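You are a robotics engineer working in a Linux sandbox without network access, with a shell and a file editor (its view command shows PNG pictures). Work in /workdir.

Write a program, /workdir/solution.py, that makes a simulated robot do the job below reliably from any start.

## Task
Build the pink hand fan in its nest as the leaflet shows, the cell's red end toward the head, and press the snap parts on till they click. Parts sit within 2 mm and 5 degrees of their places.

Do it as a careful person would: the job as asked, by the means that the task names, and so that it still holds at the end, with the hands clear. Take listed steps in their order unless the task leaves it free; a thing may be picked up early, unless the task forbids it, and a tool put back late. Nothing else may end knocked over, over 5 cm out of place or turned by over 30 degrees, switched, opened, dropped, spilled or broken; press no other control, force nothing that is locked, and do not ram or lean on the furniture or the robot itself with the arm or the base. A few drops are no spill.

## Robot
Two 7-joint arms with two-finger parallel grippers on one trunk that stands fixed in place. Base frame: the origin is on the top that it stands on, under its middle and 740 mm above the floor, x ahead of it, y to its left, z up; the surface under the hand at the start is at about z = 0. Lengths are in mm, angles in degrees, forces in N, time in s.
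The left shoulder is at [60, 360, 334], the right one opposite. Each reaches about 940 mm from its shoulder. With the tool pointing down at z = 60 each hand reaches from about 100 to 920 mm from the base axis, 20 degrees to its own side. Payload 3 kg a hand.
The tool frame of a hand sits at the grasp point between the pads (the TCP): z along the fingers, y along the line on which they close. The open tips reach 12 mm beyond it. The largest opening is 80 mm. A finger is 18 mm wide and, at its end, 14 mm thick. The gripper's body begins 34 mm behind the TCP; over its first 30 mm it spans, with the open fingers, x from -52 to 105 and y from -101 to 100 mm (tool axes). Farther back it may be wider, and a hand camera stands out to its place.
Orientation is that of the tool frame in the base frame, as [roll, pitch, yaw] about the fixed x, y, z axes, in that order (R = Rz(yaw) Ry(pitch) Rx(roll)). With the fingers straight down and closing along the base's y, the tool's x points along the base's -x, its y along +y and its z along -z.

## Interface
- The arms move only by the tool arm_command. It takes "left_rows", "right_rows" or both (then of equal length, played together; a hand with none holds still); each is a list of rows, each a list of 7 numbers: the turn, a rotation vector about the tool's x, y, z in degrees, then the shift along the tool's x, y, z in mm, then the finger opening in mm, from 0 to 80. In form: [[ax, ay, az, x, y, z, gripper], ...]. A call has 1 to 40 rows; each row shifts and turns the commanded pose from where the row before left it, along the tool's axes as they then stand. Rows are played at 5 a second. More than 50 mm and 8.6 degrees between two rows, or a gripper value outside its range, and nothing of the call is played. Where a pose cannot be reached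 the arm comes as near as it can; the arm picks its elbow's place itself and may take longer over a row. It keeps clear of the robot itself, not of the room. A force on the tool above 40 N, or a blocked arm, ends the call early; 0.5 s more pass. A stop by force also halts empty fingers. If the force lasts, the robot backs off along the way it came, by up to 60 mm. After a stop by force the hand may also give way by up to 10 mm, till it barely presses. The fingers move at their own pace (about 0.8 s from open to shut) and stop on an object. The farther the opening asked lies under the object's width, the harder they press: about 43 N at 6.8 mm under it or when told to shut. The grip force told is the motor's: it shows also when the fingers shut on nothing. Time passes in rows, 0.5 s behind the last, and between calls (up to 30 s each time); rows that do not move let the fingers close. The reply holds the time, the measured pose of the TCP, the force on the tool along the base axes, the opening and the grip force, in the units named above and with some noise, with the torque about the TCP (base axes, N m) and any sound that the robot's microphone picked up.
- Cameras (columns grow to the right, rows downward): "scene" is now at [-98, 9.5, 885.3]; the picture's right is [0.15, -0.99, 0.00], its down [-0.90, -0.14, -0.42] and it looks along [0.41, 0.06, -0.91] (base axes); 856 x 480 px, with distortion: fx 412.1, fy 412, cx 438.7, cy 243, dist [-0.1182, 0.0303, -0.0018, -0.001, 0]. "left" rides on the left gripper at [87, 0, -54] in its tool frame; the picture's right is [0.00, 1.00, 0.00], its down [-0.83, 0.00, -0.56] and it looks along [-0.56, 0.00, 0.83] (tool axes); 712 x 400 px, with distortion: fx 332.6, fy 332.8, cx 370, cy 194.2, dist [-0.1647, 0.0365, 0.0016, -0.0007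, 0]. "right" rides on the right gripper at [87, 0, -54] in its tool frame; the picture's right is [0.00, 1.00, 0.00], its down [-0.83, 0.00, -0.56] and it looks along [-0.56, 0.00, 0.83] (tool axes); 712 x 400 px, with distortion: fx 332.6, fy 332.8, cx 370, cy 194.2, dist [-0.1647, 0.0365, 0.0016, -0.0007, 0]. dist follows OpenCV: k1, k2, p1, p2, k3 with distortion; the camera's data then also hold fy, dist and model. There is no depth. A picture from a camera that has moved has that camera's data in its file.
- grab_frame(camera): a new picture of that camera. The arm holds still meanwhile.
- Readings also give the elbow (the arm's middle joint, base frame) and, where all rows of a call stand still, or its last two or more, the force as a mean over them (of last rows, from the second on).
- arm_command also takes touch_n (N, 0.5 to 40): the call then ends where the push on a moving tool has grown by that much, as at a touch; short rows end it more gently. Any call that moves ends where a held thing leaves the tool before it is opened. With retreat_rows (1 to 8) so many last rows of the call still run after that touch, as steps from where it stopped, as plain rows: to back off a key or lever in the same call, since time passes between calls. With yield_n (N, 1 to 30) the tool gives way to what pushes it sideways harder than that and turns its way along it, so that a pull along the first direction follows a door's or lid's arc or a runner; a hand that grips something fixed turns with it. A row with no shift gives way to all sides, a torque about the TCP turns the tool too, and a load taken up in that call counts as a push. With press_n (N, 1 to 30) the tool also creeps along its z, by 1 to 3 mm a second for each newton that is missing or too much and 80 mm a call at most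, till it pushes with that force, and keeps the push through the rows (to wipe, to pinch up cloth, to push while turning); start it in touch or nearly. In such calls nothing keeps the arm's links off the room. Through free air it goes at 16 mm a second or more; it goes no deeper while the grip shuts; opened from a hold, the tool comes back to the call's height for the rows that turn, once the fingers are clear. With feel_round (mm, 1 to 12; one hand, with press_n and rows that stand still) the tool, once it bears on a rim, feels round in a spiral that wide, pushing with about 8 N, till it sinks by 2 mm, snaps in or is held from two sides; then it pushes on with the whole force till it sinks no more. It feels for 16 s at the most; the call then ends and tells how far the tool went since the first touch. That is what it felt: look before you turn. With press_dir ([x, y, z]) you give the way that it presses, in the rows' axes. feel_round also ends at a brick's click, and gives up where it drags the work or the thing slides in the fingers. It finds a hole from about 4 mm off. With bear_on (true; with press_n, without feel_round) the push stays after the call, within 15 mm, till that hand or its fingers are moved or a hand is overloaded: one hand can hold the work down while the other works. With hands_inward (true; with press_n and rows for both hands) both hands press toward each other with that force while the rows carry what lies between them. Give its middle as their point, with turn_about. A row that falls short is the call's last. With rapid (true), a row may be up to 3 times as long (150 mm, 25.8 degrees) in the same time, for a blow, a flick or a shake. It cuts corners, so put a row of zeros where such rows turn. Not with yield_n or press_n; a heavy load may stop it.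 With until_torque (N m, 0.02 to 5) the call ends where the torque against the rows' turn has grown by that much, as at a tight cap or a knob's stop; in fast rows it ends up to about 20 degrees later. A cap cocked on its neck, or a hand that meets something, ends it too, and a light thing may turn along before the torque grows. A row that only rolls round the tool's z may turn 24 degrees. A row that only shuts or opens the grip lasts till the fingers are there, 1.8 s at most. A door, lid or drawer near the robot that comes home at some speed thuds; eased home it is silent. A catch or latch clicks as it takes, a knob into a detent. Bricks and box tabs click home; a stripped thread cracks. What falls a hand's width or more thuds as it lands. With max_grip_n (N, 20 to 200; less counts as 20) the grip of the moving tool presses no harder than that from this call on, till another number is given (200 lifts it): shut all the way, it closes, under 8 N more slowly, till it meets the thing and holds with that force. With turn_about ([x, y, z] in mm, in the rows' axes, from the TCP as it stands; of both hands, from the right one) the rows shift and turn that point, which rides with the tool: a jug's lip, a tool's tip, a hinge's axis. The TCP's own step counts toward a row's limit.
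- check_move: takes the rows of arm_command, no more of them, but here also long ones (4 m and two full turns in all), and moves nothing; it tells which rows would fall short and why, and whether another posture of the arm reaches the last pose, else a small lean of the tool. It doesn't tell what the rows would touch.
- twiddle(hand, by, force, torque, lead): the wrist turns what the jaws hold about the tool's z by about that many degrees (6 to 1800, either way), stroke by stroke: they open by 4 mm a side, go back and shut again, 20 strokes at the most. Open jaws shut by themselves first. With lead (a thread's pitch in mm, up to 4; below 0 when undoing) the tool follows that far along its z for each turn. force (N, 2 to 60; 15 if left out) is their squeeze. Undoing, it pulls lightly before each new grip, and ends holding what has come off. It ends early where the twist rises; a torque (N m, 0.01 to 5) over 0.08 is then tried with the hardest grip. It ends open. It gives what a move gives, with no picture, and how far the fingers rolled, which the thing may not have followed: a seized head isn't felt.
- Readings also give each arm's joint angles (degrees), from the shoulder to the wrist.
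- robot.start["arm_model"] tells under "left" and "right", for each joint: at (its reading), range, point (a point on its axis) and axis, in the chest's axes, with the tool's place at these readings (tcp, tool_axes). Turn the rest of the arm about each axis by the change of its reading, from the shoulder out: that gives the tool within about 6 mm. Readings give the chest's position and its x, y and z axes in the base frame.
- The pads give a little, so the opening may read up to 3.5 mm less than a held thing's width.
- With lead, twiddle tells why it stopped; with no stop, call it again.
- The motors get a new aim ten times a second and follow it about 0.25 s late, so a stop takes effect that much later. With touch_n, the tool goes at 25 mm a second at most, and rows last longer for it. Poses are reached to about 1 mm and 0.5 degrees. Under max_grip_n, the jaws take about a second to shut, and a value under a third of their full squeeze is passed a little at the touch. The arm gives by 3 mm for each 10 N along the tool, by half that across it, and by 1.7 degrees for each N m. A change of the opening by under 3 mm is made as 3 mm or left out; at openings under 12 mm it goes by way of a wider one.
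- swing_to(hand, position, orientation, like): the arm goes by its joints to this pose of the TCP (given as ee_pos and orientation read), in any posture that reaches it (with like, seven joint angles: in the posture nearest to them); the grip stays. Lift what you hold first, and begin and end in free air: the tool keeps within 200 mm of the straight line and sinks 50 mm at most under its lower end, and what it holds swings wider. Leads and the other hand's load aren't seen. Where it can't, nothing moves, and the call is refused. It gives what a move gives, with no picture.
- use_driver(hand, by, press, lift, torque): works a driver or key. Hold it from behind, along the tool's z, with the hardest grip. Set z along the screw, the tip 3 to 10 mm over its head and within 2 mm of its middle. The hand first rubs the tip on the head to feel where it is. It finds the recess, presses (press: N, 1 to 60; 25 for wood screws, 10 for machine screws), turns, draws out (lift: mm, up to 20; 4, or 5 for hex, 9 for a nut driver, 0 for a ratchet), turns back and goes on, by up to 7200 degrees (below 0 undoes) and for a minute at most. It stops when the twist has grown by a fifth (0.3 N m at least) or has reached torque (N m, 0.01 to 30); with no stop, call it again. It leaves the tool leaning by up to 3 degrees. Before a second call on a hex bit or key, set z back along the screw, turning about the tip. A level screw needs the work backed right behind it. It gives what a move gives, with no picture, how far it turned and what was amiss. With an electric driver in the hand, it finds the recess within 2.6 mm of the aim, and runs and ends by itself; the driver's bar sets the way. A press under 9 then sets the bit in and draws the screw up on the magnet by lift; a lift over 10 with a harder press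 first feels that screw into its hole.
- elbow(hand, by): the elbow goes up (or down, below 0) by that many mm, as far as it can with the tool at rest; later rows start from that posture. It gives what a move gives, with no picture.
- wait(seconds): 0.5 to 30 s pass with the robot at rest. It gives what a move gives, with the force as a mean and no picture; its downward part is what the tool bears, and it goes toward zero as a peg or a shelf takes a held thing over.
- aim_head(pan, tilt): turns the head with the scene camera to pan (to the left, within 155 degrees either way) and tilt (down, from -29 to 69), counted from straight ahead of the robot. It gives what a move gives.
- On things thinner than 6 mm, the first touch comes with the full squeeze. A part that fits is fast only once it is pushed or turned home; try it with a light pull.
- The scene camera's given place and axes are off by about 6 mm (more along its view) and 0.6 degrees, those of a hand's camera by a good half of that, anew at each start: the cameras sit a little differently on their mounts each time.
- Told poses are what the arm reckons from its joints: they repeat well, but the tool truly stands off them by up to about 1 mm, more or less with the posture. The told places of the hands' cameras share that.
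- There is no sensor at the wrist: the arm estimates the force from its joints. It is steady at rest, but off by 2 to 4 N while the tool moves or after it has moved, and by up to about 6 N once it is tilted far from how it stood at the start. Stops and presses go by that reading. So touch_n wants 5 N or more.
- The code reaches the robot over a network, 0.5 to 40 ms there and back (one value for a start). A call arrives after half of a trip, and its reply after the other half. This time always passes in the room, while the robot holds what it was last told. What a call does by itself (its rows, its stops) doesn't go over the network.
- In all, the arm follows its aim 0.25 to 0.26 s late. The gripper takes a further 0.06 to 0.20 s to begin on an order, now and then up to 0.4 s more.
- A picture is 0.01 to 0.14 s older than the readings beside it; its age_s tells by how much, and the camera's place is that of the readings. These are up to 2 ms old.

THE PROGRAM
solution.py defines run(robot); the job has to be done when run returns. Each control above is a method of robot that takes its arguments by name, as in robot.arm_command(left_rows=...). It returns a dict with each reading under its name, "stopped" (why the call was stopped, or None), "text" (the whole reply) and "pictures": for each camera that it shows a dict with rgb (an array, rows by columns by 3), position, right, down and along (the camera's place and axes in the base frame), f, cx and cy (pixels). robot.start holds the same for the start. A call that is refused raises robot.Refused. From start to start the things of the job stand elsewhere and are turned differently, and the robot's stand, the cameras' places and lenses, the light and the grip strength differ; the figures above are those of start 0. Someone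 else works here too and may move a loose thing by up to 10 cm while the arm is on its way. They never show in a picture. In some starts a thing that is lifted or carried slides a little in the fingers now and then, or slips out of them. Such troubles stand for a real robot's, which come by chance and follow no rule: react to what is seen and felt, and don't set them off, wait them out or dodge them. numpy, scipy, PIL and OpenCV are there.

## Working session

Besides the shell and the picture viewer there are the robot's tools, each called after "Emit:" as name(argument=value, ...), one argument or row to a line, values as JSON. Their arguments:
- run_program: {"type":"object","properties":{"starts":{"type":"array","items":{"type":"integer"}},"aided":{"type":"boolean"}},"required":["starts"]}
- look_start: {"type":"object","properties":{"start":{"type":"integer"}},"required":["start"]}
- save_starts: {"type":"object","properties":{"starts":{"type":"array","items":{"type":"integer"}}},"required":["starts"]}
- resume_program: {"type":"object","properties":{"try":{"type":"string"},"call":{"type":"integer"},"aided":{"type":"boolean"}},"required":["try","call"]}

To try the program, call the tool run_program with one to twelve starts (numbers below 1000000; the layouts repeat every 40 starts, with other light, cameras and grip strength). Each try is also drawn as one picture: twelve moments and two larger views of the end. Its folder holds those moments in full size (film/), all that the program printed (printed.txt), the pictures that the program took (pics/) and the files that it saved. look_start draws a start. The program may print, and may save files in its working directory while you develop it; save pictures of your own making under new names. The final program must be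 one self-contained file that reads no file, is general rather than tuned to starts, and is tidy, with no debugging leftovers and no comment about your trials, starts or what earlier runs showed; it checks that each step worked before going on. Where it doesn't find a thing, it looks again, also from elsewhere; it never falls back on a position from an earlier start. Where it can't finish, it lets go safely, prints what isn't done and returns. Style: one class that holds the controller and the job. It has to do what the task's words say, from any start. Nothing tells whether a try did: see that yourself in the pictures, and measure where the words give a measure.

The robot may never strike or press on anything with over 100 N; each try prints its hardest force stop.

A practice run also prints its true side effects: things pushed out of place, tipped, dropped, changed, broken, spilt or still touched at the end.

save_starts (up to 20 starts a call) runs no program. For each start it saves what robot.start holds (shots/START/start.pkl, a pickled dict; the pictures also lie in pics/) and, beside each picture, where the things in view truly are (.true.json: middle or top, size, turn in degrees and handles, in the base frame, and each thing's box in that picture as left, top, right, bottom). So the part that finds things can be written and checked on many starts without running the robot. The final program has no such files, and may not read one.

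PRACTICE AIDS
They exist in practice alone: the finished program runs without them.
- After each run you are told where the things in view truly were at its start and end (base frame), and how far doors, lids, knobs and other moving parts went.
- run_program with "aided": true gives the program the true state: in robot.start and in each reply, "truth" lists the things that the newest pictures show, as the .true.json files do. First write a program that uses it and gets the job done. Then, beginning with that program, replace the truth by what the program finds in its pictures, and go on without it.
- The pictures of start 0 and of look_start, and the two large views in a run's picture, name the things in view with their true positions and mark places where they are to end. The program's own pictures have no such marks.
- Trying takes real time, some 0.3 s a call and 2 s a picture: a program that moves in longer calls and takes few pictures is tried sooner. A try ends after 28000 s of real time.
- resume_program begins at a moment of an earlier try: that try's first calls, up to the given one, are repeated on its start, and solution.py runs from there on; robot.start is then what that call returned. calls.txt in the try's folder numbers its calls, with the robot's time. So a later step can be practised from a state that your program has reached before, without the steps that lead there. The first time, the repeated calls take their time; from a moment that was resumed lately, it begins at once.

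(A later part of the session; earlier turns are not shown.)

```bash
cd /workdir && cut -c1-150 runs/071_start307/log.txt | sed -n '1,/===== back shell/p' | grep -v " fit \| grip " | head -30; python - <<'E'
import cv2,numpy as np
a=cv2.imread('/workdir/runs/071_start307/pics/146_scene.png'); b=cv2.imread('/workdir/runs/071_start307/pics/126_left.png')
b=cv2.resize(b,(854,480)); cv2.imwrite('/tmp/a.png',np.hstack([a[:, :560],b[:,60:800]]))
E
```

```text
calib left [ 86.41   0.41 -49.77 -26.59 -26.63  87.15] [413.17 430.31  -0.09] [0.94 1.   1.2 ] 29.3
calib right [ 87.2   -0.1  -52.3  -26.85 -26.93  87.15] None [0.99 1.   1.11] 40.2
survey 24 shell(275,612) guard(511,820) rotor(555,118) badge(165,140) rest(207,264) ring(355,16) button(347,246) cell(345,384) board(261,238)
 handy? cell [345. 384.] -90 None
--- move aside cell {}
  STOP 38 arm_command stopped in row 3 (left hand): the held thing left the tool; the commanded pose is now the measured one
 SLIP cell [339. 379.  58.] 40 8
The fingers have lost the cell.
 take False 40 0.0 34.8
 sure cell [351.66 385.82   9.85] 8 ([352.0, 386.0, 19.0], 56)
  swing left [365. 387.  84.] [-31.  -1.  26. 165.   1.  28.  -1.] [ 34.   0. -34.   0.  -1.  -0.   1.] None
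 sure cell [351.95 385.81  10.  ] 9 ([352.0, 386.0, 19.0], 56)
  swing left [365. 387.  84.] [-28.  -1.  23. 165.   1.  28.  -1.] [ 31.   0. -31.  -0.  -1.  -0.   1.] None
 sure cell [351.97 385.78   9.95] 10 ([352.0, 386.0, 19.0], 56)
 take True 59 63.7 43.8
 handy? cell [413. 305.] -90 ('left', 228, np.True_)
 lower 0.8 [[0.2, 0.2, 0.4], [0.1, 0.3, 0.4], [0.3, -0.4, 8.8]] [2.4 0.2 3. ] 65
 aside cell True [413.26 304.94 -90.01]
--- move aside switch board {'only_if_askew': True}
 take True 78 10.8 44.3
 handy? switch board [313. 130.] 135 ('left', 281, np.True_)
 lower -0.6 [[0.5, -0.2, -0.1], [-0.7, 0.2, 0.7], [-0.9, -0.1, 7.4]] [2.  0.8 2.4] 84
 aside switch board True [311.74 130.41 134.98]
===== back shell 86 154.1
```

View /tmp/a.png

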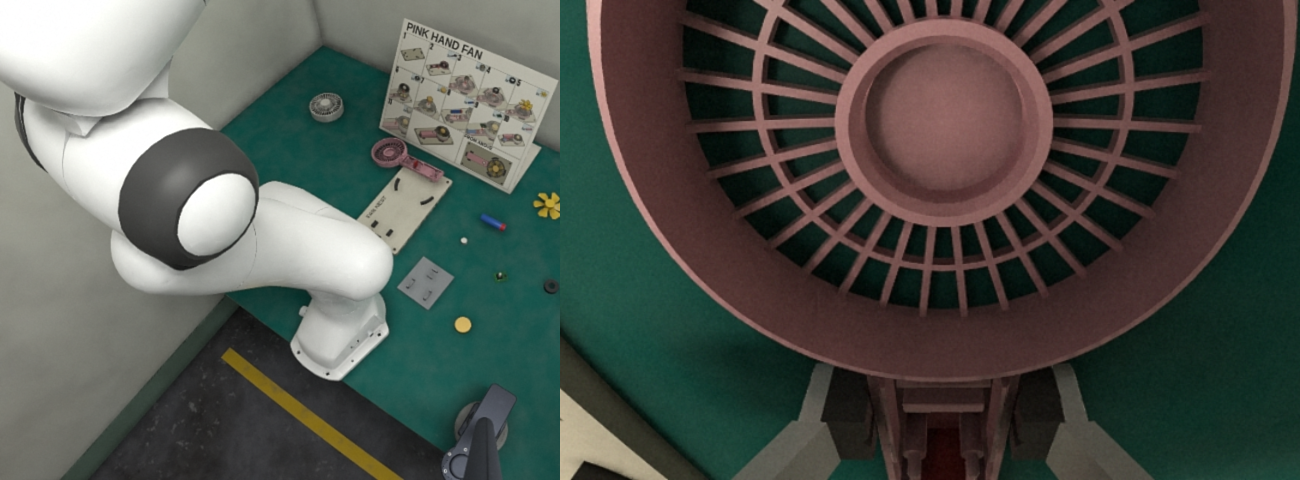

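```bash
cd /workdir; ls dev dev/src keep; wc -l dev/src/*
```

```text
dev:
backcams.pkl
base.py
build.py
dims.py
e1.py
e2.py
e3.py
e4.py
ed.py
edge.py
ee
f_nest.py
f_parts.py
f_parts2.py
f_parts3.py
fx37.pkl
hooks.py
kin.py
lib.py
lint.py
mk_top.py
mkresume.py
nest37.pkl
nests.pkl
pic.py
post.pkl
replay.py
resume.py
sheet.py
sm
src
t.py
t1.py
t2.py
t3.py
t_2030.py
t_44.py
t_absent.py
t_cal.py
t_det.py
t_dim.py
t_edge.py
t_ex.py
t_false.py
t_fan.py
t_final.py
t_fit.py
t_grip.py
t_held.py
t_leaf.py
t_map.py
t_mot.py
t_n267.py
t_nb.py
t_nest.py
t_nest2.py
t_nrank.py
t_onrest.py
t_ov.py
t_pics.py
t_pics2.py
t_plan.py
t_r2.py
t_r3.py
t_r41.py
t_r67.py
t_ref.py
t_right.py
t_room.py
t_slide.py
t_spot.py
t_stem.py
t_stem2.py
t_tmp.py
t_top.py
t_wedge.py
t_wedge2.py
t_x.py
tl
tools.py
truth.py
tt
v_tmp.py
verify.py
vt.py
wedge.pkl
x1.py
x2.py
x3.py
x4.py
x5.py
x6.py
x_free.py
x_stem.py
x_top.py
x_wedge.py
x_wedge1.py
x_wedge2.py
x_wedge3.py
x_wedge4.py

dev/src:
00_head.py
10_geom.py
20_arm.py
30_edges.py
40_parts.py
50_maps.py
60_class.py
70_calib.py
80_job.py

keep:
solution_044.py
solution_final_051.py
src_012
src_025
src_026
src_027
src_031
src_036
src_043
src_044
src_046
src_048
src_050
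src_051
top.pkl
    22 dev/src/00_head.py
    80 dev/src/10_geom.py
   125 dev/src/20_arm.py
   203 dev/src/30_edges.py
   210 dev/src/40_parts.py
   159 dev/src/50_maps.py
   259 dev/src/60_class.py
   309 dev/src/70_calib.py
   503 dev/src/80_job.py
  1870 total
```

```bash
cd /workdir; cat dev/x_free.py; cat dev/src/80_job*
```

```text
STEM=[prism(circle(3),29.5,32.8,'light','top sides')]
COVER=posed(PARTS['handle shell'].seat,MODELS['handle shell'])
class Dev2(Dev):
    def gauge(s,label):
        s.set_fingers(s.side,30); s.glide(s.side,shift(z=HOVER)@s.top,12); s.tag='gauge '+label; v=s.snap(s.side)
        cov=fit_pose([v],COVER,s.fanp,[1,1,.5,.05,.05,.5],(6,4,2.5,2.5))
        st=fit_pose([v],posed(shift(-68),STEM),cov.pose,[2,2,.02,.01,.01,.01],(8,6,4,2.5,2.5)); o=(inv(cov.pose)@st.pose)[:2,3]
        s.top=pose_of(np.r_[placed(cov.pose,(-68,0,0))[:2],s.top[2,3]],s.top[:3,:3])
        t,u=s.truth['switch board'],s.truth['back shell']; s.off=o; s.wedged=t['foot_top_z'][0]<24 or t['tilt']>0
        print('GAUGE',label,o.round(1),np.subtract(t['centre'],u['centre'])[:2]+(12,0),t['yaw']-u['yaw'],t['tilt'],t['foot_top_z'],u['centre'],u['tilt'],'WEDGED' if s.wedged else '')
    def grab(s,load):
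        side=s.side; top=shift(*(s.off*0.8),0)@s.top@shift(z=32.8-27.4); s.set_fingers(side,16)
        s.lower(side,top,1); at=s.tool(side)
        at=shift(z=-load/3.3 if load else 0.7)@at; s.glide(side,at,1.5); s.set_fingers(side,0); s.aim[side]=at
        return at
    def go(s,poses):
        log=[]
        for p in poses:
            s.glide(s.side,p,1.0); s.aim[s.side]=p; log.append(s.force(s.side).round().astype(int).tolist())
        print('GAUGE    ',s.state[s.side+'_grip_width'],log); s.set_fingers(s.side,16)
    def lever(s,sign):
        at=s.grab(8); P=placed(at,(0,0,TIP))+(9*sign,0,0)
        s.go([shift(*P)@nudge(np.r_[0,0,0,0,a*sign,0.])@shift(*-P)@at for a in (3,6,9,4,0)])
    def lift(s):
        at=s.grab(0); s.go([shift(z=z)@at for z in (2,4,0)])
    def shove(s):
        at=s.grab(6); d=-s.off/norm(s.off); s.go([shift(*d*k,0)@at for k in (2,4,6,1.5)])
    def twist(s):
        at=s.grab(6); s.go([at@shift(yaw=a) for a in (5,10,0,-5,-10,0)])
    def insert(s):
        n=s.held.name; side=s.held.side; r=super().insert()
        if r and n=='handle shell':
            s.side=side; s.fanp=s.nest_for[side]@s.fan; s.top=pose_of(placed(s.fanp,(-68,0,32.8+TIP)),s.goal[:3,:3]); s.gauge('pressed')
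            for name,f in (('lift',s.lift),('lever+',lambda:s.lever(1)),('lever-',lambda:s.lever(-1)),('twist',s.twist),('shove',s.shove)):
                if s.wedged: f(); s.gauge(name)
        return r
Dev=Dev2
class FanBuilder(FanBuilder):  #JOIN
    # ------------------------------------------------------------ taking and setting down

    def seat_plan(self, side, name, in_hand):
        """The easiest way for an arm to hold a part over its seat: cost, posture and the part's yaw there."""
        bodies, in_tool, options = self.obstacles(name), np.r_[HAND_BALLS, finger_balls(PARTS[name].main.width)], []
        for yaw in PARTS[name].turns:
            goal = self.nest @ self.fan @ PARTS[name].seat @ shift(yaw=yaw) @ inv(in_hand)
            posture, cost = self.posture_for(side, [shift(z=HOVER) @ goal, goal], bodies, in_tool)
            options.append((cost + 0.3 * abs(wrapped(yaw_of(goal @ DOWN) - yaw_of(self.nest))), posture, yaw))
        return min(options, key=lambda option: option[0])

    def plain_grips(self, name):
        """Grips square to a part, from which it can go straight to its seat."""
        main = PARTS[name].main
        for yaw in main.yaws:
            tool = self.places[name] @ main_grip(name, yaw)
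            if clearance(placed(tool, HAND_BALLS[:, :3]), HAND_BALLS[:, 3], COLUMNS).min() > 2:
                yield grip_at(tool, main.width, 0, plain=True)

    def leaning_grips(self, name):
        """Grips for a part in a tight spot. A steep one, or one with little between the pads, only draws it out."""
        pose, part, asides = self.places[name], PARTS[name], np.arange(0, 9.1, 0.5)
        heading = bearing(outward(pose[:3, 3])) if part.round else yaw_of(pose)
        for way, pitch, roll in product(part.spare, (0, 12, -12, 22, -22, 28, -28, 33, -33, 42, 48), (0, 10, -10)):
            sines = np.abs(np.sin(np.radians([pitch, roll])))
            tips, top = placed(pose, [(way.x, 0, way.tips), (way.x, 0, way.top)])
            tips[2] += sines @ (8, way.width / 2 + 20)
            for yaw, skew in product(way.yaws, (0, 10, -10) if abs(pitch) > 25 else (0,)):
                tool = shift(*tips, heading + yaw + skew) @ DOWN @ turn(1, pitch) @ turn(0, roll) @ shift(z=-TIP)
                back = -np.sign(pitch) * unit(tool[:3, 0] * (1, 1, 0))
                centres = placed(tool, HAND_BALLS[:, :3]) + asides[:, None, None] * back
                allowed = asides[clearance(centres, HAND_BALLS[:, 3], COLUMNS).min(1) > 0.8]
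                if not len(allowed):
                    continue
                tool = shift(*allowed[0] * back) @ tool
                depth = TIP - placed(inv(tool), top)[2] - sines[1] * way.width / 2
                odd = (3 * tilt_of(inv(pose) @ tool @ DOWN) + 2 * abs(roll) + 3 * abs(skew) + abs(way.x - part.main.x)
                       + 10 * allowed[0] + 30 * max(0, 4.5 - depth) + 80 * (way.width != part.main.width))
                draws = pitch and pose[2, 3] < 2 and (depth < 2.5 or allowed[0] > 5 or pitch > 40)
                if depth > (0.5 if draws else 2.5):
                    yield grip_at(tool, way.width, odd, drawn=shift(*20 * back + (0, 0, 0.5)) @ tool if draws else None)

    def sweeps(self, name):
        """Ways for one finger of the wide-open hand to sweep a small round part away from an arm's base."""
        pose, way, away = self.places[name], PARTS[name].spare[0], outward(self.places[name][:3, 3])
        if not PARTS[name].round or way.tips > 2 or pose[2, 3] > 2 or norm(away) > 140:
            return
        for yaw, pitch, hand, height in product(range(0, 360, 5), (-33, -28, 42, 48), (1, -1), (4, 5, 6)):
            sweep = hand * (36.5 - way.width / 2)
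            along = np.sign(pitch) * 9 - (height - 0.7) / np.sin(np.radians(pitch))
            tool = shift(*pose[:2, 3], height, bearing(away) + yaw) @ DOWN @ turn(1, pitch) @ shift(along, sweep, -TIP)
            gain = hand * tool[:3, 1] @ unit(away)
            if gain > 0.3 and clearance(placed(tool, HAND_BALLS[:, :3]), HAND_BALLS[:, 3], COLUMNS).min() > 0.8:
                yield grip_at(tool, way.width, 160 + 20 * height - 100 * gain, sweep=sweep, openings=[79])

    def righting_grips(self, name):
        """Grips for a toppled part. The hand leans one way to take it and the other way to set it down.

        Where there is no room for that, it moves the part as it lies.
        """
        pose, body, tilt = self.places[name], MODELS[name][0].corners, tilt_of(self.places[name])
        along = pose[:3, 0] * max(0, np.ptp(body[:, 0]) / 2 - 20)
        floor = pose[2, 3] - grounded(pose, MODELS[name])[2, 3]
        headings = yaw_of(pose) + np.array(PARTS[name].main.yaws) if tilt > 170 else [bearing(pose[:3, 2])]
        pitches = (-48, -42, -33, -22, -12, 0, 12, 22, 33, 42, 48, 57)
        least = 88 if along.any() or (tilt > 170 and np.ptp(body[:, 0]) > 30) else min(80, tilt - 35)
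        for heading, flip, first, last in product(headings, (0, 180), pitches, pitches):
            frame, turned = shift(yaw=heading), last - first if flip else first - last
            if turned and not least < turned < 91:
                continue
            middle = placed(pose, body.mean(0)) + along * np.sign(along @ (frame[:3, 0] + (0, 0, 1)))
            tips = floor + max(1.3, 0.5 + 8 * np.sin(np.radians(abs(first))))
            depth = min(5, (middle[2] - tips) / np.cos(np.radians(first)))
            tool = shift(*middle, heading + flip) @ DOWN @ turn(1, first) @ shift(z=depth - TIP)
            rest = grounded(DOWN @ turn(1, last) @ inv(tool) @ pose, MODELS[name])
            hand = np.r_[HAND_BALLS + (0, 0, 0, 3), finger_balls(0)]
            fall = max(0, (hand[:, 3] - placed(rest @ inv(pose) @ tool, hand[:, :3])[:, 2]).max())
            if depth > -0.5 and fall < 5:
                rest = shift(*-placed(rest, body.mean(0))[:2], fall) @ rest
                odd = 2 * (90 - turned) + 10 * fall - 10 * depth + (250 + abs(first)) * (not turned) + 50
                yield grip_at(tool, np.ptp(placed(inv(frame) @ pose, body)[:, 1]), odd, rest=rest)

    def clear_grips(self, name, grips):
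        """Those of some grips that keep clear of other things, each with the fingers' opening, easiest first."""
        point, clear = self.places[name][None, :3, 3], []
        others = [body for body in self.obstacles(name) if clearance(point, 300.0, [body])[0] < 0]
        itself = posed(self.places[name], MODELS[name])
        for grip, opening in ((grip, opening) for grip in grips for opening in grip.openings):
            hand = np.concatenate([HAND_BALLS, *map(finger_balls, {opening, min(opening, grip.width + 15)})])
            poses = [grip.tool, grip.tool @ shift(z=-20)] + [grip.drawn] * (grip.drawn is not None)
            path = np.array([placed(pose, hand[:, :3]) for pose in poses])
            gap = np.minimum(self.gaps(path, hand[:, 3], others), path[..., 2] - hand[:, 3] + 10 * (hand[:, 2] > -20))
            gap = (gap - 2 * (hand[:, 2] < -20)).min()
            if gap > 1 and clearance(path[0, :len(HAND_BALLS)], HAND_BALLS[:, 3], itself).min() > 0:
                hover = grip.tool @ shift(z=-HOVER)
                blind = self.is_hidden(placed(grip.tool, (0, -grip.sweep, 0)), placed(hover, EYE))
                cost = grip.odd + 10 * max(0, 8 - gap) + 2 * (grip.openings[0] - opening) + 100 * blind
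                clear.append(SimpleNamespace(**vars(grip), opening=opening, hover=hover, hand=hand, blind=blind,
                                             cost=cost))
        return sorted(clear, key=lambda grip: grip.cost)

    def is_barred(self, side, tool):
        """Whether a grip like this one has failed before."""
        return any(side == other and norm(tool - bad) < 6 and tilt_of(inv(bad) @ tool) < 4
                   and abs(yaw_of(inv(bad) @ tool)) < 10 for other, bad in self.barred)

    def choose_grip(self, name, for_seat, leaning=True):
        """The best clear and reachable way to take a part, or None."""
        pose, part, onward, options = self.places[name], PARTS[name], {}, []
        upright = tilt_of(pose) < 3 and pose[2, 3] < 2
        kinds = [self.plain_grips(name), chain(self.leaning_grips(name), self.sweeps(name)) if leaning else ()]
        for grips in [self.righting_grips(name)] if is_toppled(pose) else kinds:
            for grip in self.clear_grips(name, grips):
                least = min(onward.values(), default=0) if grip.plain else 400
                if options and grip.cost + least * for_seat > min(option.cost for option in options):
                    break
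                for side in (side for side in self.nest_for if not self.is_barred(side, grip.tool)):
                    posture, effort = self.posture_for(side, [grip.hover, grip.tool], self.obstacles(), grip.hand)
                    if posture is None:
                        continue
                    option = SimpleNamespace(**vars(grip), side=side, posture=posture)
                    option.part = shift(*grip.sweep * grip.tool[:3, 1]) @ pose
                    if part.round and name not in TURNS and not is_toppled(pose):
                        option.part = option.part @ shift(yaw=yaw_of(inv(pose) @ grip.tool @ DOWN))
                    direct = for_seat and upright and grip.plain and not grip.blind
                    way = side, direct, part.round or (inv(grip.tool) @ pose)[0, 0] > 0
                    if way not in onward:
                        in_hand = inv(grip.tool) @ option.part
                        onward[way] = min(400, self.seat_plan(side, name, in_hand)[0]) if direct else 400
                    stretch = max(0, norm((grip.tool[:3, 3] - SHOULDER[side])[:2]) - 620)
                    option.direct = onward[way] < 400
                    option.cost += effort + 0.5 * stretch + onward[way] * for_seat
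                    options.append(option)
            if options and min(option.cost for option in options) < 250 + 400 * for_seat:
                break
        return min(options, key=lambda option: option.cost, default=None)

    def hover_over(self, name, for_seat):
        """Finds a part, measures it from close by and returns the grip over which a hand then stands, or None."""
        view, sure, blocked = None, False, 0
        for _ in range(24):
            if name not in self.places and not self.search(name):
                return None
            grip = self.choose_grip(name, for_seat)
            there = grip is not None and view is not None and self.stands_over(grip)
            if grip is None or (not sure and (there or grip.blind)):
                blocked += grip is None
                if blocked > 3:
                    return None
                unseen = self.unseen_round(self.places[name][:3, 3], 190)
                if grip is None and blocked > 1 and len(unseen):
                    self.scan(unseen[norm(unseen - np.median(unseen, 0), axis=1).argmin()])
                view = self.look_down_on(self.places[name][:3, 3], (200, 280))
            else:
                self.set_fingers(grip.side, grip.opening)
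                if there and self.can_glide(grip.side, grip.tool):
                    grip.view = view
                    return grip
                if there or not (self.take_turn(grip.side) and self.travel(grip.side, grip.posture)):
                    self.barred.append((grip.side, grip.tool))
                    continue
                if grip.blind:
                    continue
                view = self.snap(grip.side)
            sure = view is not None and self.examine(view, name)
        return None

    def stands_over(self, grip):
        way = inv(self.tool(grip.side)) @ grip.hover
        return (norm(way[:3, 3]) < 15 and norm(turn_vector(way)) < 20
                and np.abs(self.joints(grip.side) - grip.posture).max() < 30)

    def note_loose(self):
        """Enters the part that leaves the hand as lying below it."""
        name, pose = self.held.name, self.tool(self.held.side) @ self.held.pose
        self.places[name] = grounded(pose, MODELS[name]) if is_toppled(pose) else shift(*pose[:2, 3], 0, yaw_of(pose))
        self.held = None

    def note_slip(self):
        print(f"The fingers have lost the {self.held.name}.")
        self.slipped.add(self.held.name)
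        self.note_loose()

    def holds(self):
        """Whether a part is in a hand. If the fingers have left its width, it hangs lower, by a thinner place."""
        if self.held:
            width = self.state[self.held.side + "_grip_width"]
            if width < 0.8:
                self.note_slip()
            elif self.held.firm and abs(width - self.held.width + 1) > 4:
                self.held.firm, self.held.pose = False, shift(z=8) @ self.held.pose
        return self.held is not None

    def reach(self, grip):
        """Feels its way down to a grip and tells whether the hand got there."""
< truncated lines 234-263 >
...set_fingers(side, grip.opening)
        else:
            del self.places[name]
            if grip.direct:
                self.measure_grip(grip, self.snap(side))
        for goal in (self.tool(side) @ shift(z=-30), grip.hover):
            self.glide(side, goal, 10)
        return self.holds()

    def measure_grip(self, grip, view):
        """Measures how a part sits in the fingers, from the views of it before and after they shut."""
        held, tool = self.held, self.tool(grip.side)
        before, after, stood = inv(grip.view.pose) @ tool, inv(view.pose) @ tool, inv(tool) @ grip.part

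        def poses_for(numbers):
            x, y, z, yaw, y_before, yaw_before = numbers
            return [before @ shift(x, y_before, z, yaw_before) @ stood, after @ shift(x, y, z, yaw) @ held.pose]

        turning = 0.6 if held.name in TURNS else 0.01
        numbers, share, _ = fit_edges([grip.view, view], MODELS[held.name], poses_for,
                                      [1.5, 0.3, 0.08, turning, 0.5, turning], (8, 5, 3, 2.5))
        if share > 0.55:
            held.pose = shift(*numbers[:4]) @ held.pose
        held.view, held.gripped = view, held.pose

    def follow_slide(self, view):
        """Finds how the held part has slid between the pads since it was gripped; False if that can't be told."""
        held, camera = self.held, inv(self.mount[self.held.side])
        model, best, scores = posed(camera @ held.gripped, MODELS[held.name]), np.zeros(3), []
        for reach, step in ((0, 1), ((9, 12, 0), 0.6), ((1.5, 1.5, 6), 0.75), ((0.5, 0.5, 1), 0.25)):
            tries = best + list(product(*(np.arange(-far, far + 0.01, step) for far in np.broadcast_to(reach, 3))))
            slides = [shift(x, 0, z + TIP - 4) @ turn(1, pitch) @ shift(z=4 - TIP) for x, z, pitch in tries]
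            merit = follow(held.view, view, model, camera @ slides @ inv(camera)) - np.abs(tries) @ (0.04, 0.004, 0.01)
            best, slide = tries[merit.argmax()], slides[merit.argmax()]
            scores.append(merit.max())
        slid = scores[-1] > scores[0] + 0.07
        held.pose = slide @ held.gripped if slid else held.gripped
        return scores[-1] > 0.3 and not (slid and (abs(best[0]) > 4 or abs(best[2]) > 3))

    def lower(self, side, goal, overshoot, shy=np.eye(4)):
        """Lowers the hand toward a pose and a little beyond until it touches; returns how far above the pose it is."""
        self.glide(side, shy @ shift(z=35) @ goal)
        for pose, step in ((shy @ shift(z=21), 4), (shift(z=17), 2), (shift(z=11), 3), (shift(z=-overshoot), 1.5)):
            if not self.glide(side, pose @ goal, step, touch_n=7):
                break
        return self.tool(side)[2, 3] - goal[2, 3]

    def let_go(self, side, slack=9):
        """Opens the fingers a little and draws the hand up."""
        self.set_fingers(side, self.state[side + "_grip_width"] + slack)
        self.held = None
        self.glide(side, shift(z=HOVER) @ self.tool(side), 12)

    def is_handy(self, name, places):
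        """Whether, with the loose things at these places, a part is easy to fit, or to turn over if it lies toppled."""
        now = self.built, self.places
        self.built, self.places = list(PARTS)[:list(PARTS).index(name)], places
        grip = self.choose_grip(name, True, leaning=False)
        self.built, self.places = now
        return grip is not None and grip.cost < (450 if grip.direct else 650 * is_toppled(places[name]))

    def free_spots(self):
        """Postures and tool poses that stand the held part on the mat, first those from which it is handy."""
        side, name, main = self.held.side, self.held.name, PARTS[self.held.name].main
        bodies, in_tool = self.obstacles() + COLUMNS, self.tool_balls(side)
        spots = placed(self.nest, [(x, y, 0) for x in range(-300, 100, 25) for y in range(-500, 401, 25)])
        elsewhere = norm((spots - self.tool(side)[:3, 3])[:, :2], axis=1) > 75
        spots = spots[elsewhere & (self.gaps(spots + (0, 0, 5), 35.0, bodies) > 0)]
        awkward = {arm: 2 * np.maximum(np.abs(norm((spots - SHOULDER[arm])[:, :2], axis=1) - 480) - 140, 0)
                   for arm in SIDES}
        onward = [awkward[arm] + min(400, self.seat_plan(arm, name, inv(main_grip(name, yaw)))[0])
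                  for arm in self.nest_for for yaw in main.yaws[:2]]
        cramped = np.maximum(240 - cdist(spots[:, :2], [(0, 0), *(SHOULDER[arm][:2] for arm in SIDES)]).min(1), 0)
        cost = 0.2 * norm(spots - self.tool(side)[:3, 3], axis=1) + np.min(onward, 0) + awkward[side] / 2 + 2 * cramped
        hand = np.r_[HAND_BALLS + (0, 0, 0, 8), finger_balls(main.width + 16) + (0, 0, 0, 14)]
        ground = balls(range(-180, 71, 10), range(-60, 61, 10), (3,), 10)
        stand = self.held.rest @ inv(self.held.pose)
        lying = self.held.rest if is_toppled(self.held.rest) else np.eye(4)
        hands = [main_grip(name, 0), stand]
        around = np.concatenate([ground[clearance(ground[:, :3], 7.0, MODELS[name]) < 0],
                                 *(np.c_[placed(tool, hand[:, :3]), hand[:, 3]] for tool in hands)])
        order, unhandy = np.argsort(cost), []
        for first in range(0, len(order), 8):
            options = []
            for i, yaw in product(order[first:first + 8], yaw_of(self.nest) + np.arange(0, 360, 45)):
                pose = shift(*spots[i], yaw) @ shift(-main.x)
                if self.gaps(placed(pose, around[:, :3]), around[:, 3], bodies).min() > 0:
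                    goal = pose @ stand
                    posture, effort = self.posture_for(side, [shift(z=HOVER) @ goal, goal], bodies, in_tool)
                    options += [(cost[i] + effort, pose @ lying, posture, goal)] * (posture is not None)
            for _, pose, posture, goal in sorted(options, key=lambda option: option[0])[:5]:
                if len(unhandy) < 40 and self.is_handy(name, {**self.places, name: pose}):
                    yield posture, goal
                else:
                    unhandy.append((posture, goal))
        yield from unhandy

    def put_aside(self):
        """Stands the held part on a free spot of the mat; False if it is lost on the way."""
        side, name = self.held.side, self.held.name
        for posture, goal in islice(self.free_spots(), 12):
            arrived = self.travel(side, posture)
            if not self.holds():
                return False
            if arrived and self.can_glide(side, goal):
                self.lower(side, goal, 8)
                kept = self.holds()
                if kept:
                    self.note_loose()
                self.let_go(side, 14)
                return kept
        raise RuntimeError(f"there is no room to set the {name} down")

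    # ------------------------------------------------------------ fitting the parts

    def fit_fan(self, view):
        """The pose in a hand's view of the back shell, which has some play in the nest, or of its place there."""
        fan = [body for name in self.built for body in posed(PARTS[name].seat, MODELS[name])]
        covers, nest = [solid(body.corners) for body in fan], self.nest_for[view.camera]
        fit = fit_pose([view], NEST + posed(self.fan, covers), nest, [1.2, 1.2, 0.6, 0.02, 0.02, 0.2], (8, 5, 3, 2.5))
        nest = fit.pose if fit.share > 0.6 and fit.count > 40 else nest
        if fan:
            shell = len(MODELS["back shell"])
            blocks = posed(shift(z=-PLATE), [solid(body.corners) for body in NEST])
            fit = fit_pose([view], blocks + fan[:shell] + covers[shell:], nest @ shift(z=PLATE),
                           [0.5, 0.8, 0.02, 0.01, 0.01, 0.4], (4, 2.5, 2.5))
            self.fan = inv(nest) @ fit.pose if fit.share > 0.6 else shift(z=PLATE)
        return nest @ self.fan

    def press(self, side, limit, lowest, rest):
        """Pushes down, harder by steps, until it clicks, the push reaches a limit or the tool sinks to a height."""
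        for _ in range(16):
            if self.clicked or self.force(side)[2] - rest > limit or self.tool(side)[2, 3] < lowest:
                break
            self.call("arm_command", **{side + "_rows": [[0, 0, 0, 0, 0, 1.2, self.opening[side]]]})
        slack = max(0.0, self.force(side)[2] - rest) / 3.2
        self.call("arm_command", **{side + "_rows": [[0, 0, 0, 0, 0, -slack, self.opening[side]]]})

    def seat(self, yaw, feel):
        """Measures the held part and its seat from above and lowers the one into the other.

        Returns the tool's pose for the seated part, or None with the hand raised again.
        """
        side, name, part = self.held.side, self.held.name, PARTS[self.held.name]
        above, view = self.tool(side), self.snap(side)
        if not (self.holds() and self.held.firm and self.follow_slide(view)):
            return None
        view.covers = view.covers + posed(inv(self.mount[side]) @ self.held.pose, MODELS[name])
        fan = self.fit_fan(view)
        goal = fan @ part.seat @ shift(yaw=yaw) @ inv(self.held.pose)
        if not self.can_glide(side, goal):
            return None
        height = self.lower(side, goal, 0 if part.gentle else 3, shift(*-part.shy * fan[:3, 0]))
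        if feel and part.snaps + 2 < height < part.snaps + 10 and self.holds():
            self.call("arm_command", **{side + "_rows": [[0] * 7] * 3}, press_n=8, feel_round=3)
            height = self.tool(side)[2, 3] - goal[2, 3]
        if height < part.snaps + 2 and self.holds() and self.held.firm:
            return goal
        self.glide(side, shift(z=20) @ self.tool(side), 5)
        self.glide(side, above, 10)
        return None

    def insert(self):
        """Brings the held part to its seat, presses it home and lets go of it. Tells whether that worked."""
        side, name, part = self.held.side, self.held.name, PARTS[self.held.name]
        _, posture, yaw = self.seat_plan(side, name, self.held.pose)
        if posture is None or not self.travel(side, posture):
            return False
        self.clicked, rest, goal = False, self.force(side)[2], None
        for feel in (False, False, True):
            if goal is None and self.holds() and self.held.firm:
                goal = self.seat(yaw, feel)
        if goal is None:
            return False
        seated = goal @ self.held.pose
        if not part.gentle:
            limit, lowest = (28, -1.5) if part.snaps else (15, 0.3)
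            self.press(side, limit, goal[2, 3] + lowest, rest)
        self.let_go(side)
        if part.snaps and not self.clicked:
            top = pose_of(placed(seated, (0, 0, part.thumb[0] + TIP)), goal[:3, :3])
            self.set_fingers(side, part.thumb[1])
            self.lower(side, top, 1)
            self.press(side, 33, top[2, 3] - 3, rest)
            proud = self.tool(side)[2, 3] - top[2, 3]
            self.glide(side, shift(z=HOVER) @ goal, 12)
            if not self.clicked and abs(proud) > 1:
                self.places[name] = shift(z=max(proud, 0)) @ seated
                return False
        self.built.append(name)
        return True

    def move_aside(self, name, only_if_askew=False):
        """Moves a part to a free spot of the mat and tells whether it now lies there."""
        for _ in range(5):
            grip = self.hover_over(name, False)
            if grip is None:
                return False
            if only_if_askew and tilt_of(grip.part) < 3 and grip.part[2, 3] < 2:
                return True
            if self.take(name, grip) and self.put_aside():
                return True
        return False

    def clear_the_way(self):
        """Moves the parts aside that lie on the nest, on or against other things, or too near the fan to come."""
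        for name, part in PARTS.items():
            if name not in self.places:
                continue
            corners = np.concatenate([body.corners for body in posed(self.places[name], MODELS[name])]) * (1, 1, 0)
            gap = clearance(corners, 0.0, posed(self.nest @ shift(z=-5), NEST[:1])).min()
            if gap < 39 and name != "back shell" and not self.is_handy(name, {name: self.places[name]}):
                self.move_aside(name)
            elif part.rides or gap < -4:
                self.move_aside(name, only_if_askew=True)

    def culprits(self, name):
        """The loose parts that may be in the way of one that can't be reached, or lie on one that can't be found."""
        others = [other for other in PARTS if other in self.places and other != name]
        if name not in self.places:
            return [other for other in others if PARTS[other].rides]
        apart = {other: norm((self.places[other] - self.places[name])[:2, 3]) for other in others}
        return sorted((other for other in others if apart[other] < 150), key=apart.get)

    def install(self, name):
        """Takes a part and fits it, over again where something goes amiss."""
        tried = set()
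        for _ in range(10):
            grip = self.hover_over(name, True)
            if grip is None:
                other = next((other for other in self.culprits(name) if other not in tried), name)
                if other != name:
                    self.move_aside(other)
                elif name in self.places and name not in tried:
                    self.doubt(name, self.places.pop(name))
                else:
                    amiss = "can't be reached" if name in self.places else "was not found"
                    raise RuntimeError(f"the {name} {amiss}")
                tried.add(other)
            elif self.take(name, grip) and grip.direct and self.insert():
                return
            if self.holds():
                self.put_aside()
        raise RuntimeError(f"the {name} would not go into its place")

    def build(self):
        """Does the whole job. Where it can't, it says what is left and sets down what it holds."""
        try:
            self.get_bearings()
            for side in SIDES:
                self.rise(side)
            for side in SIDES:
                self.calibrate(side)
            self.survey()
            self.clear_the_way()
            for name in PARTS:
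                self.install(name)
            print("The fan is built.")
        except Exception as trouble:
            print(f"Stopped: {trouble}. Not fitted: {', '.join(name for name in PARTS if name not in self.built)}.")
        self.stand_clear()

    def stand_clear(self):
        """Lets go of a held part, on a free spot or else on whatever lies below the hand, and parks the arms."""
        with suppress(Exception):
            if self.holds():
                self.put_aside()
        if self.holds():
            side = self.held.side
            self.glide(side, shift(z=-self.tool(side)[2, 3]) @ self.tool(side), 4, touch_n=7)
            self.let_go(side)
        for side in SIDES:
            with suppress(RuntimeError):
                self.park(side)


def run(robot):
    FanBuilder(robot).build()
```

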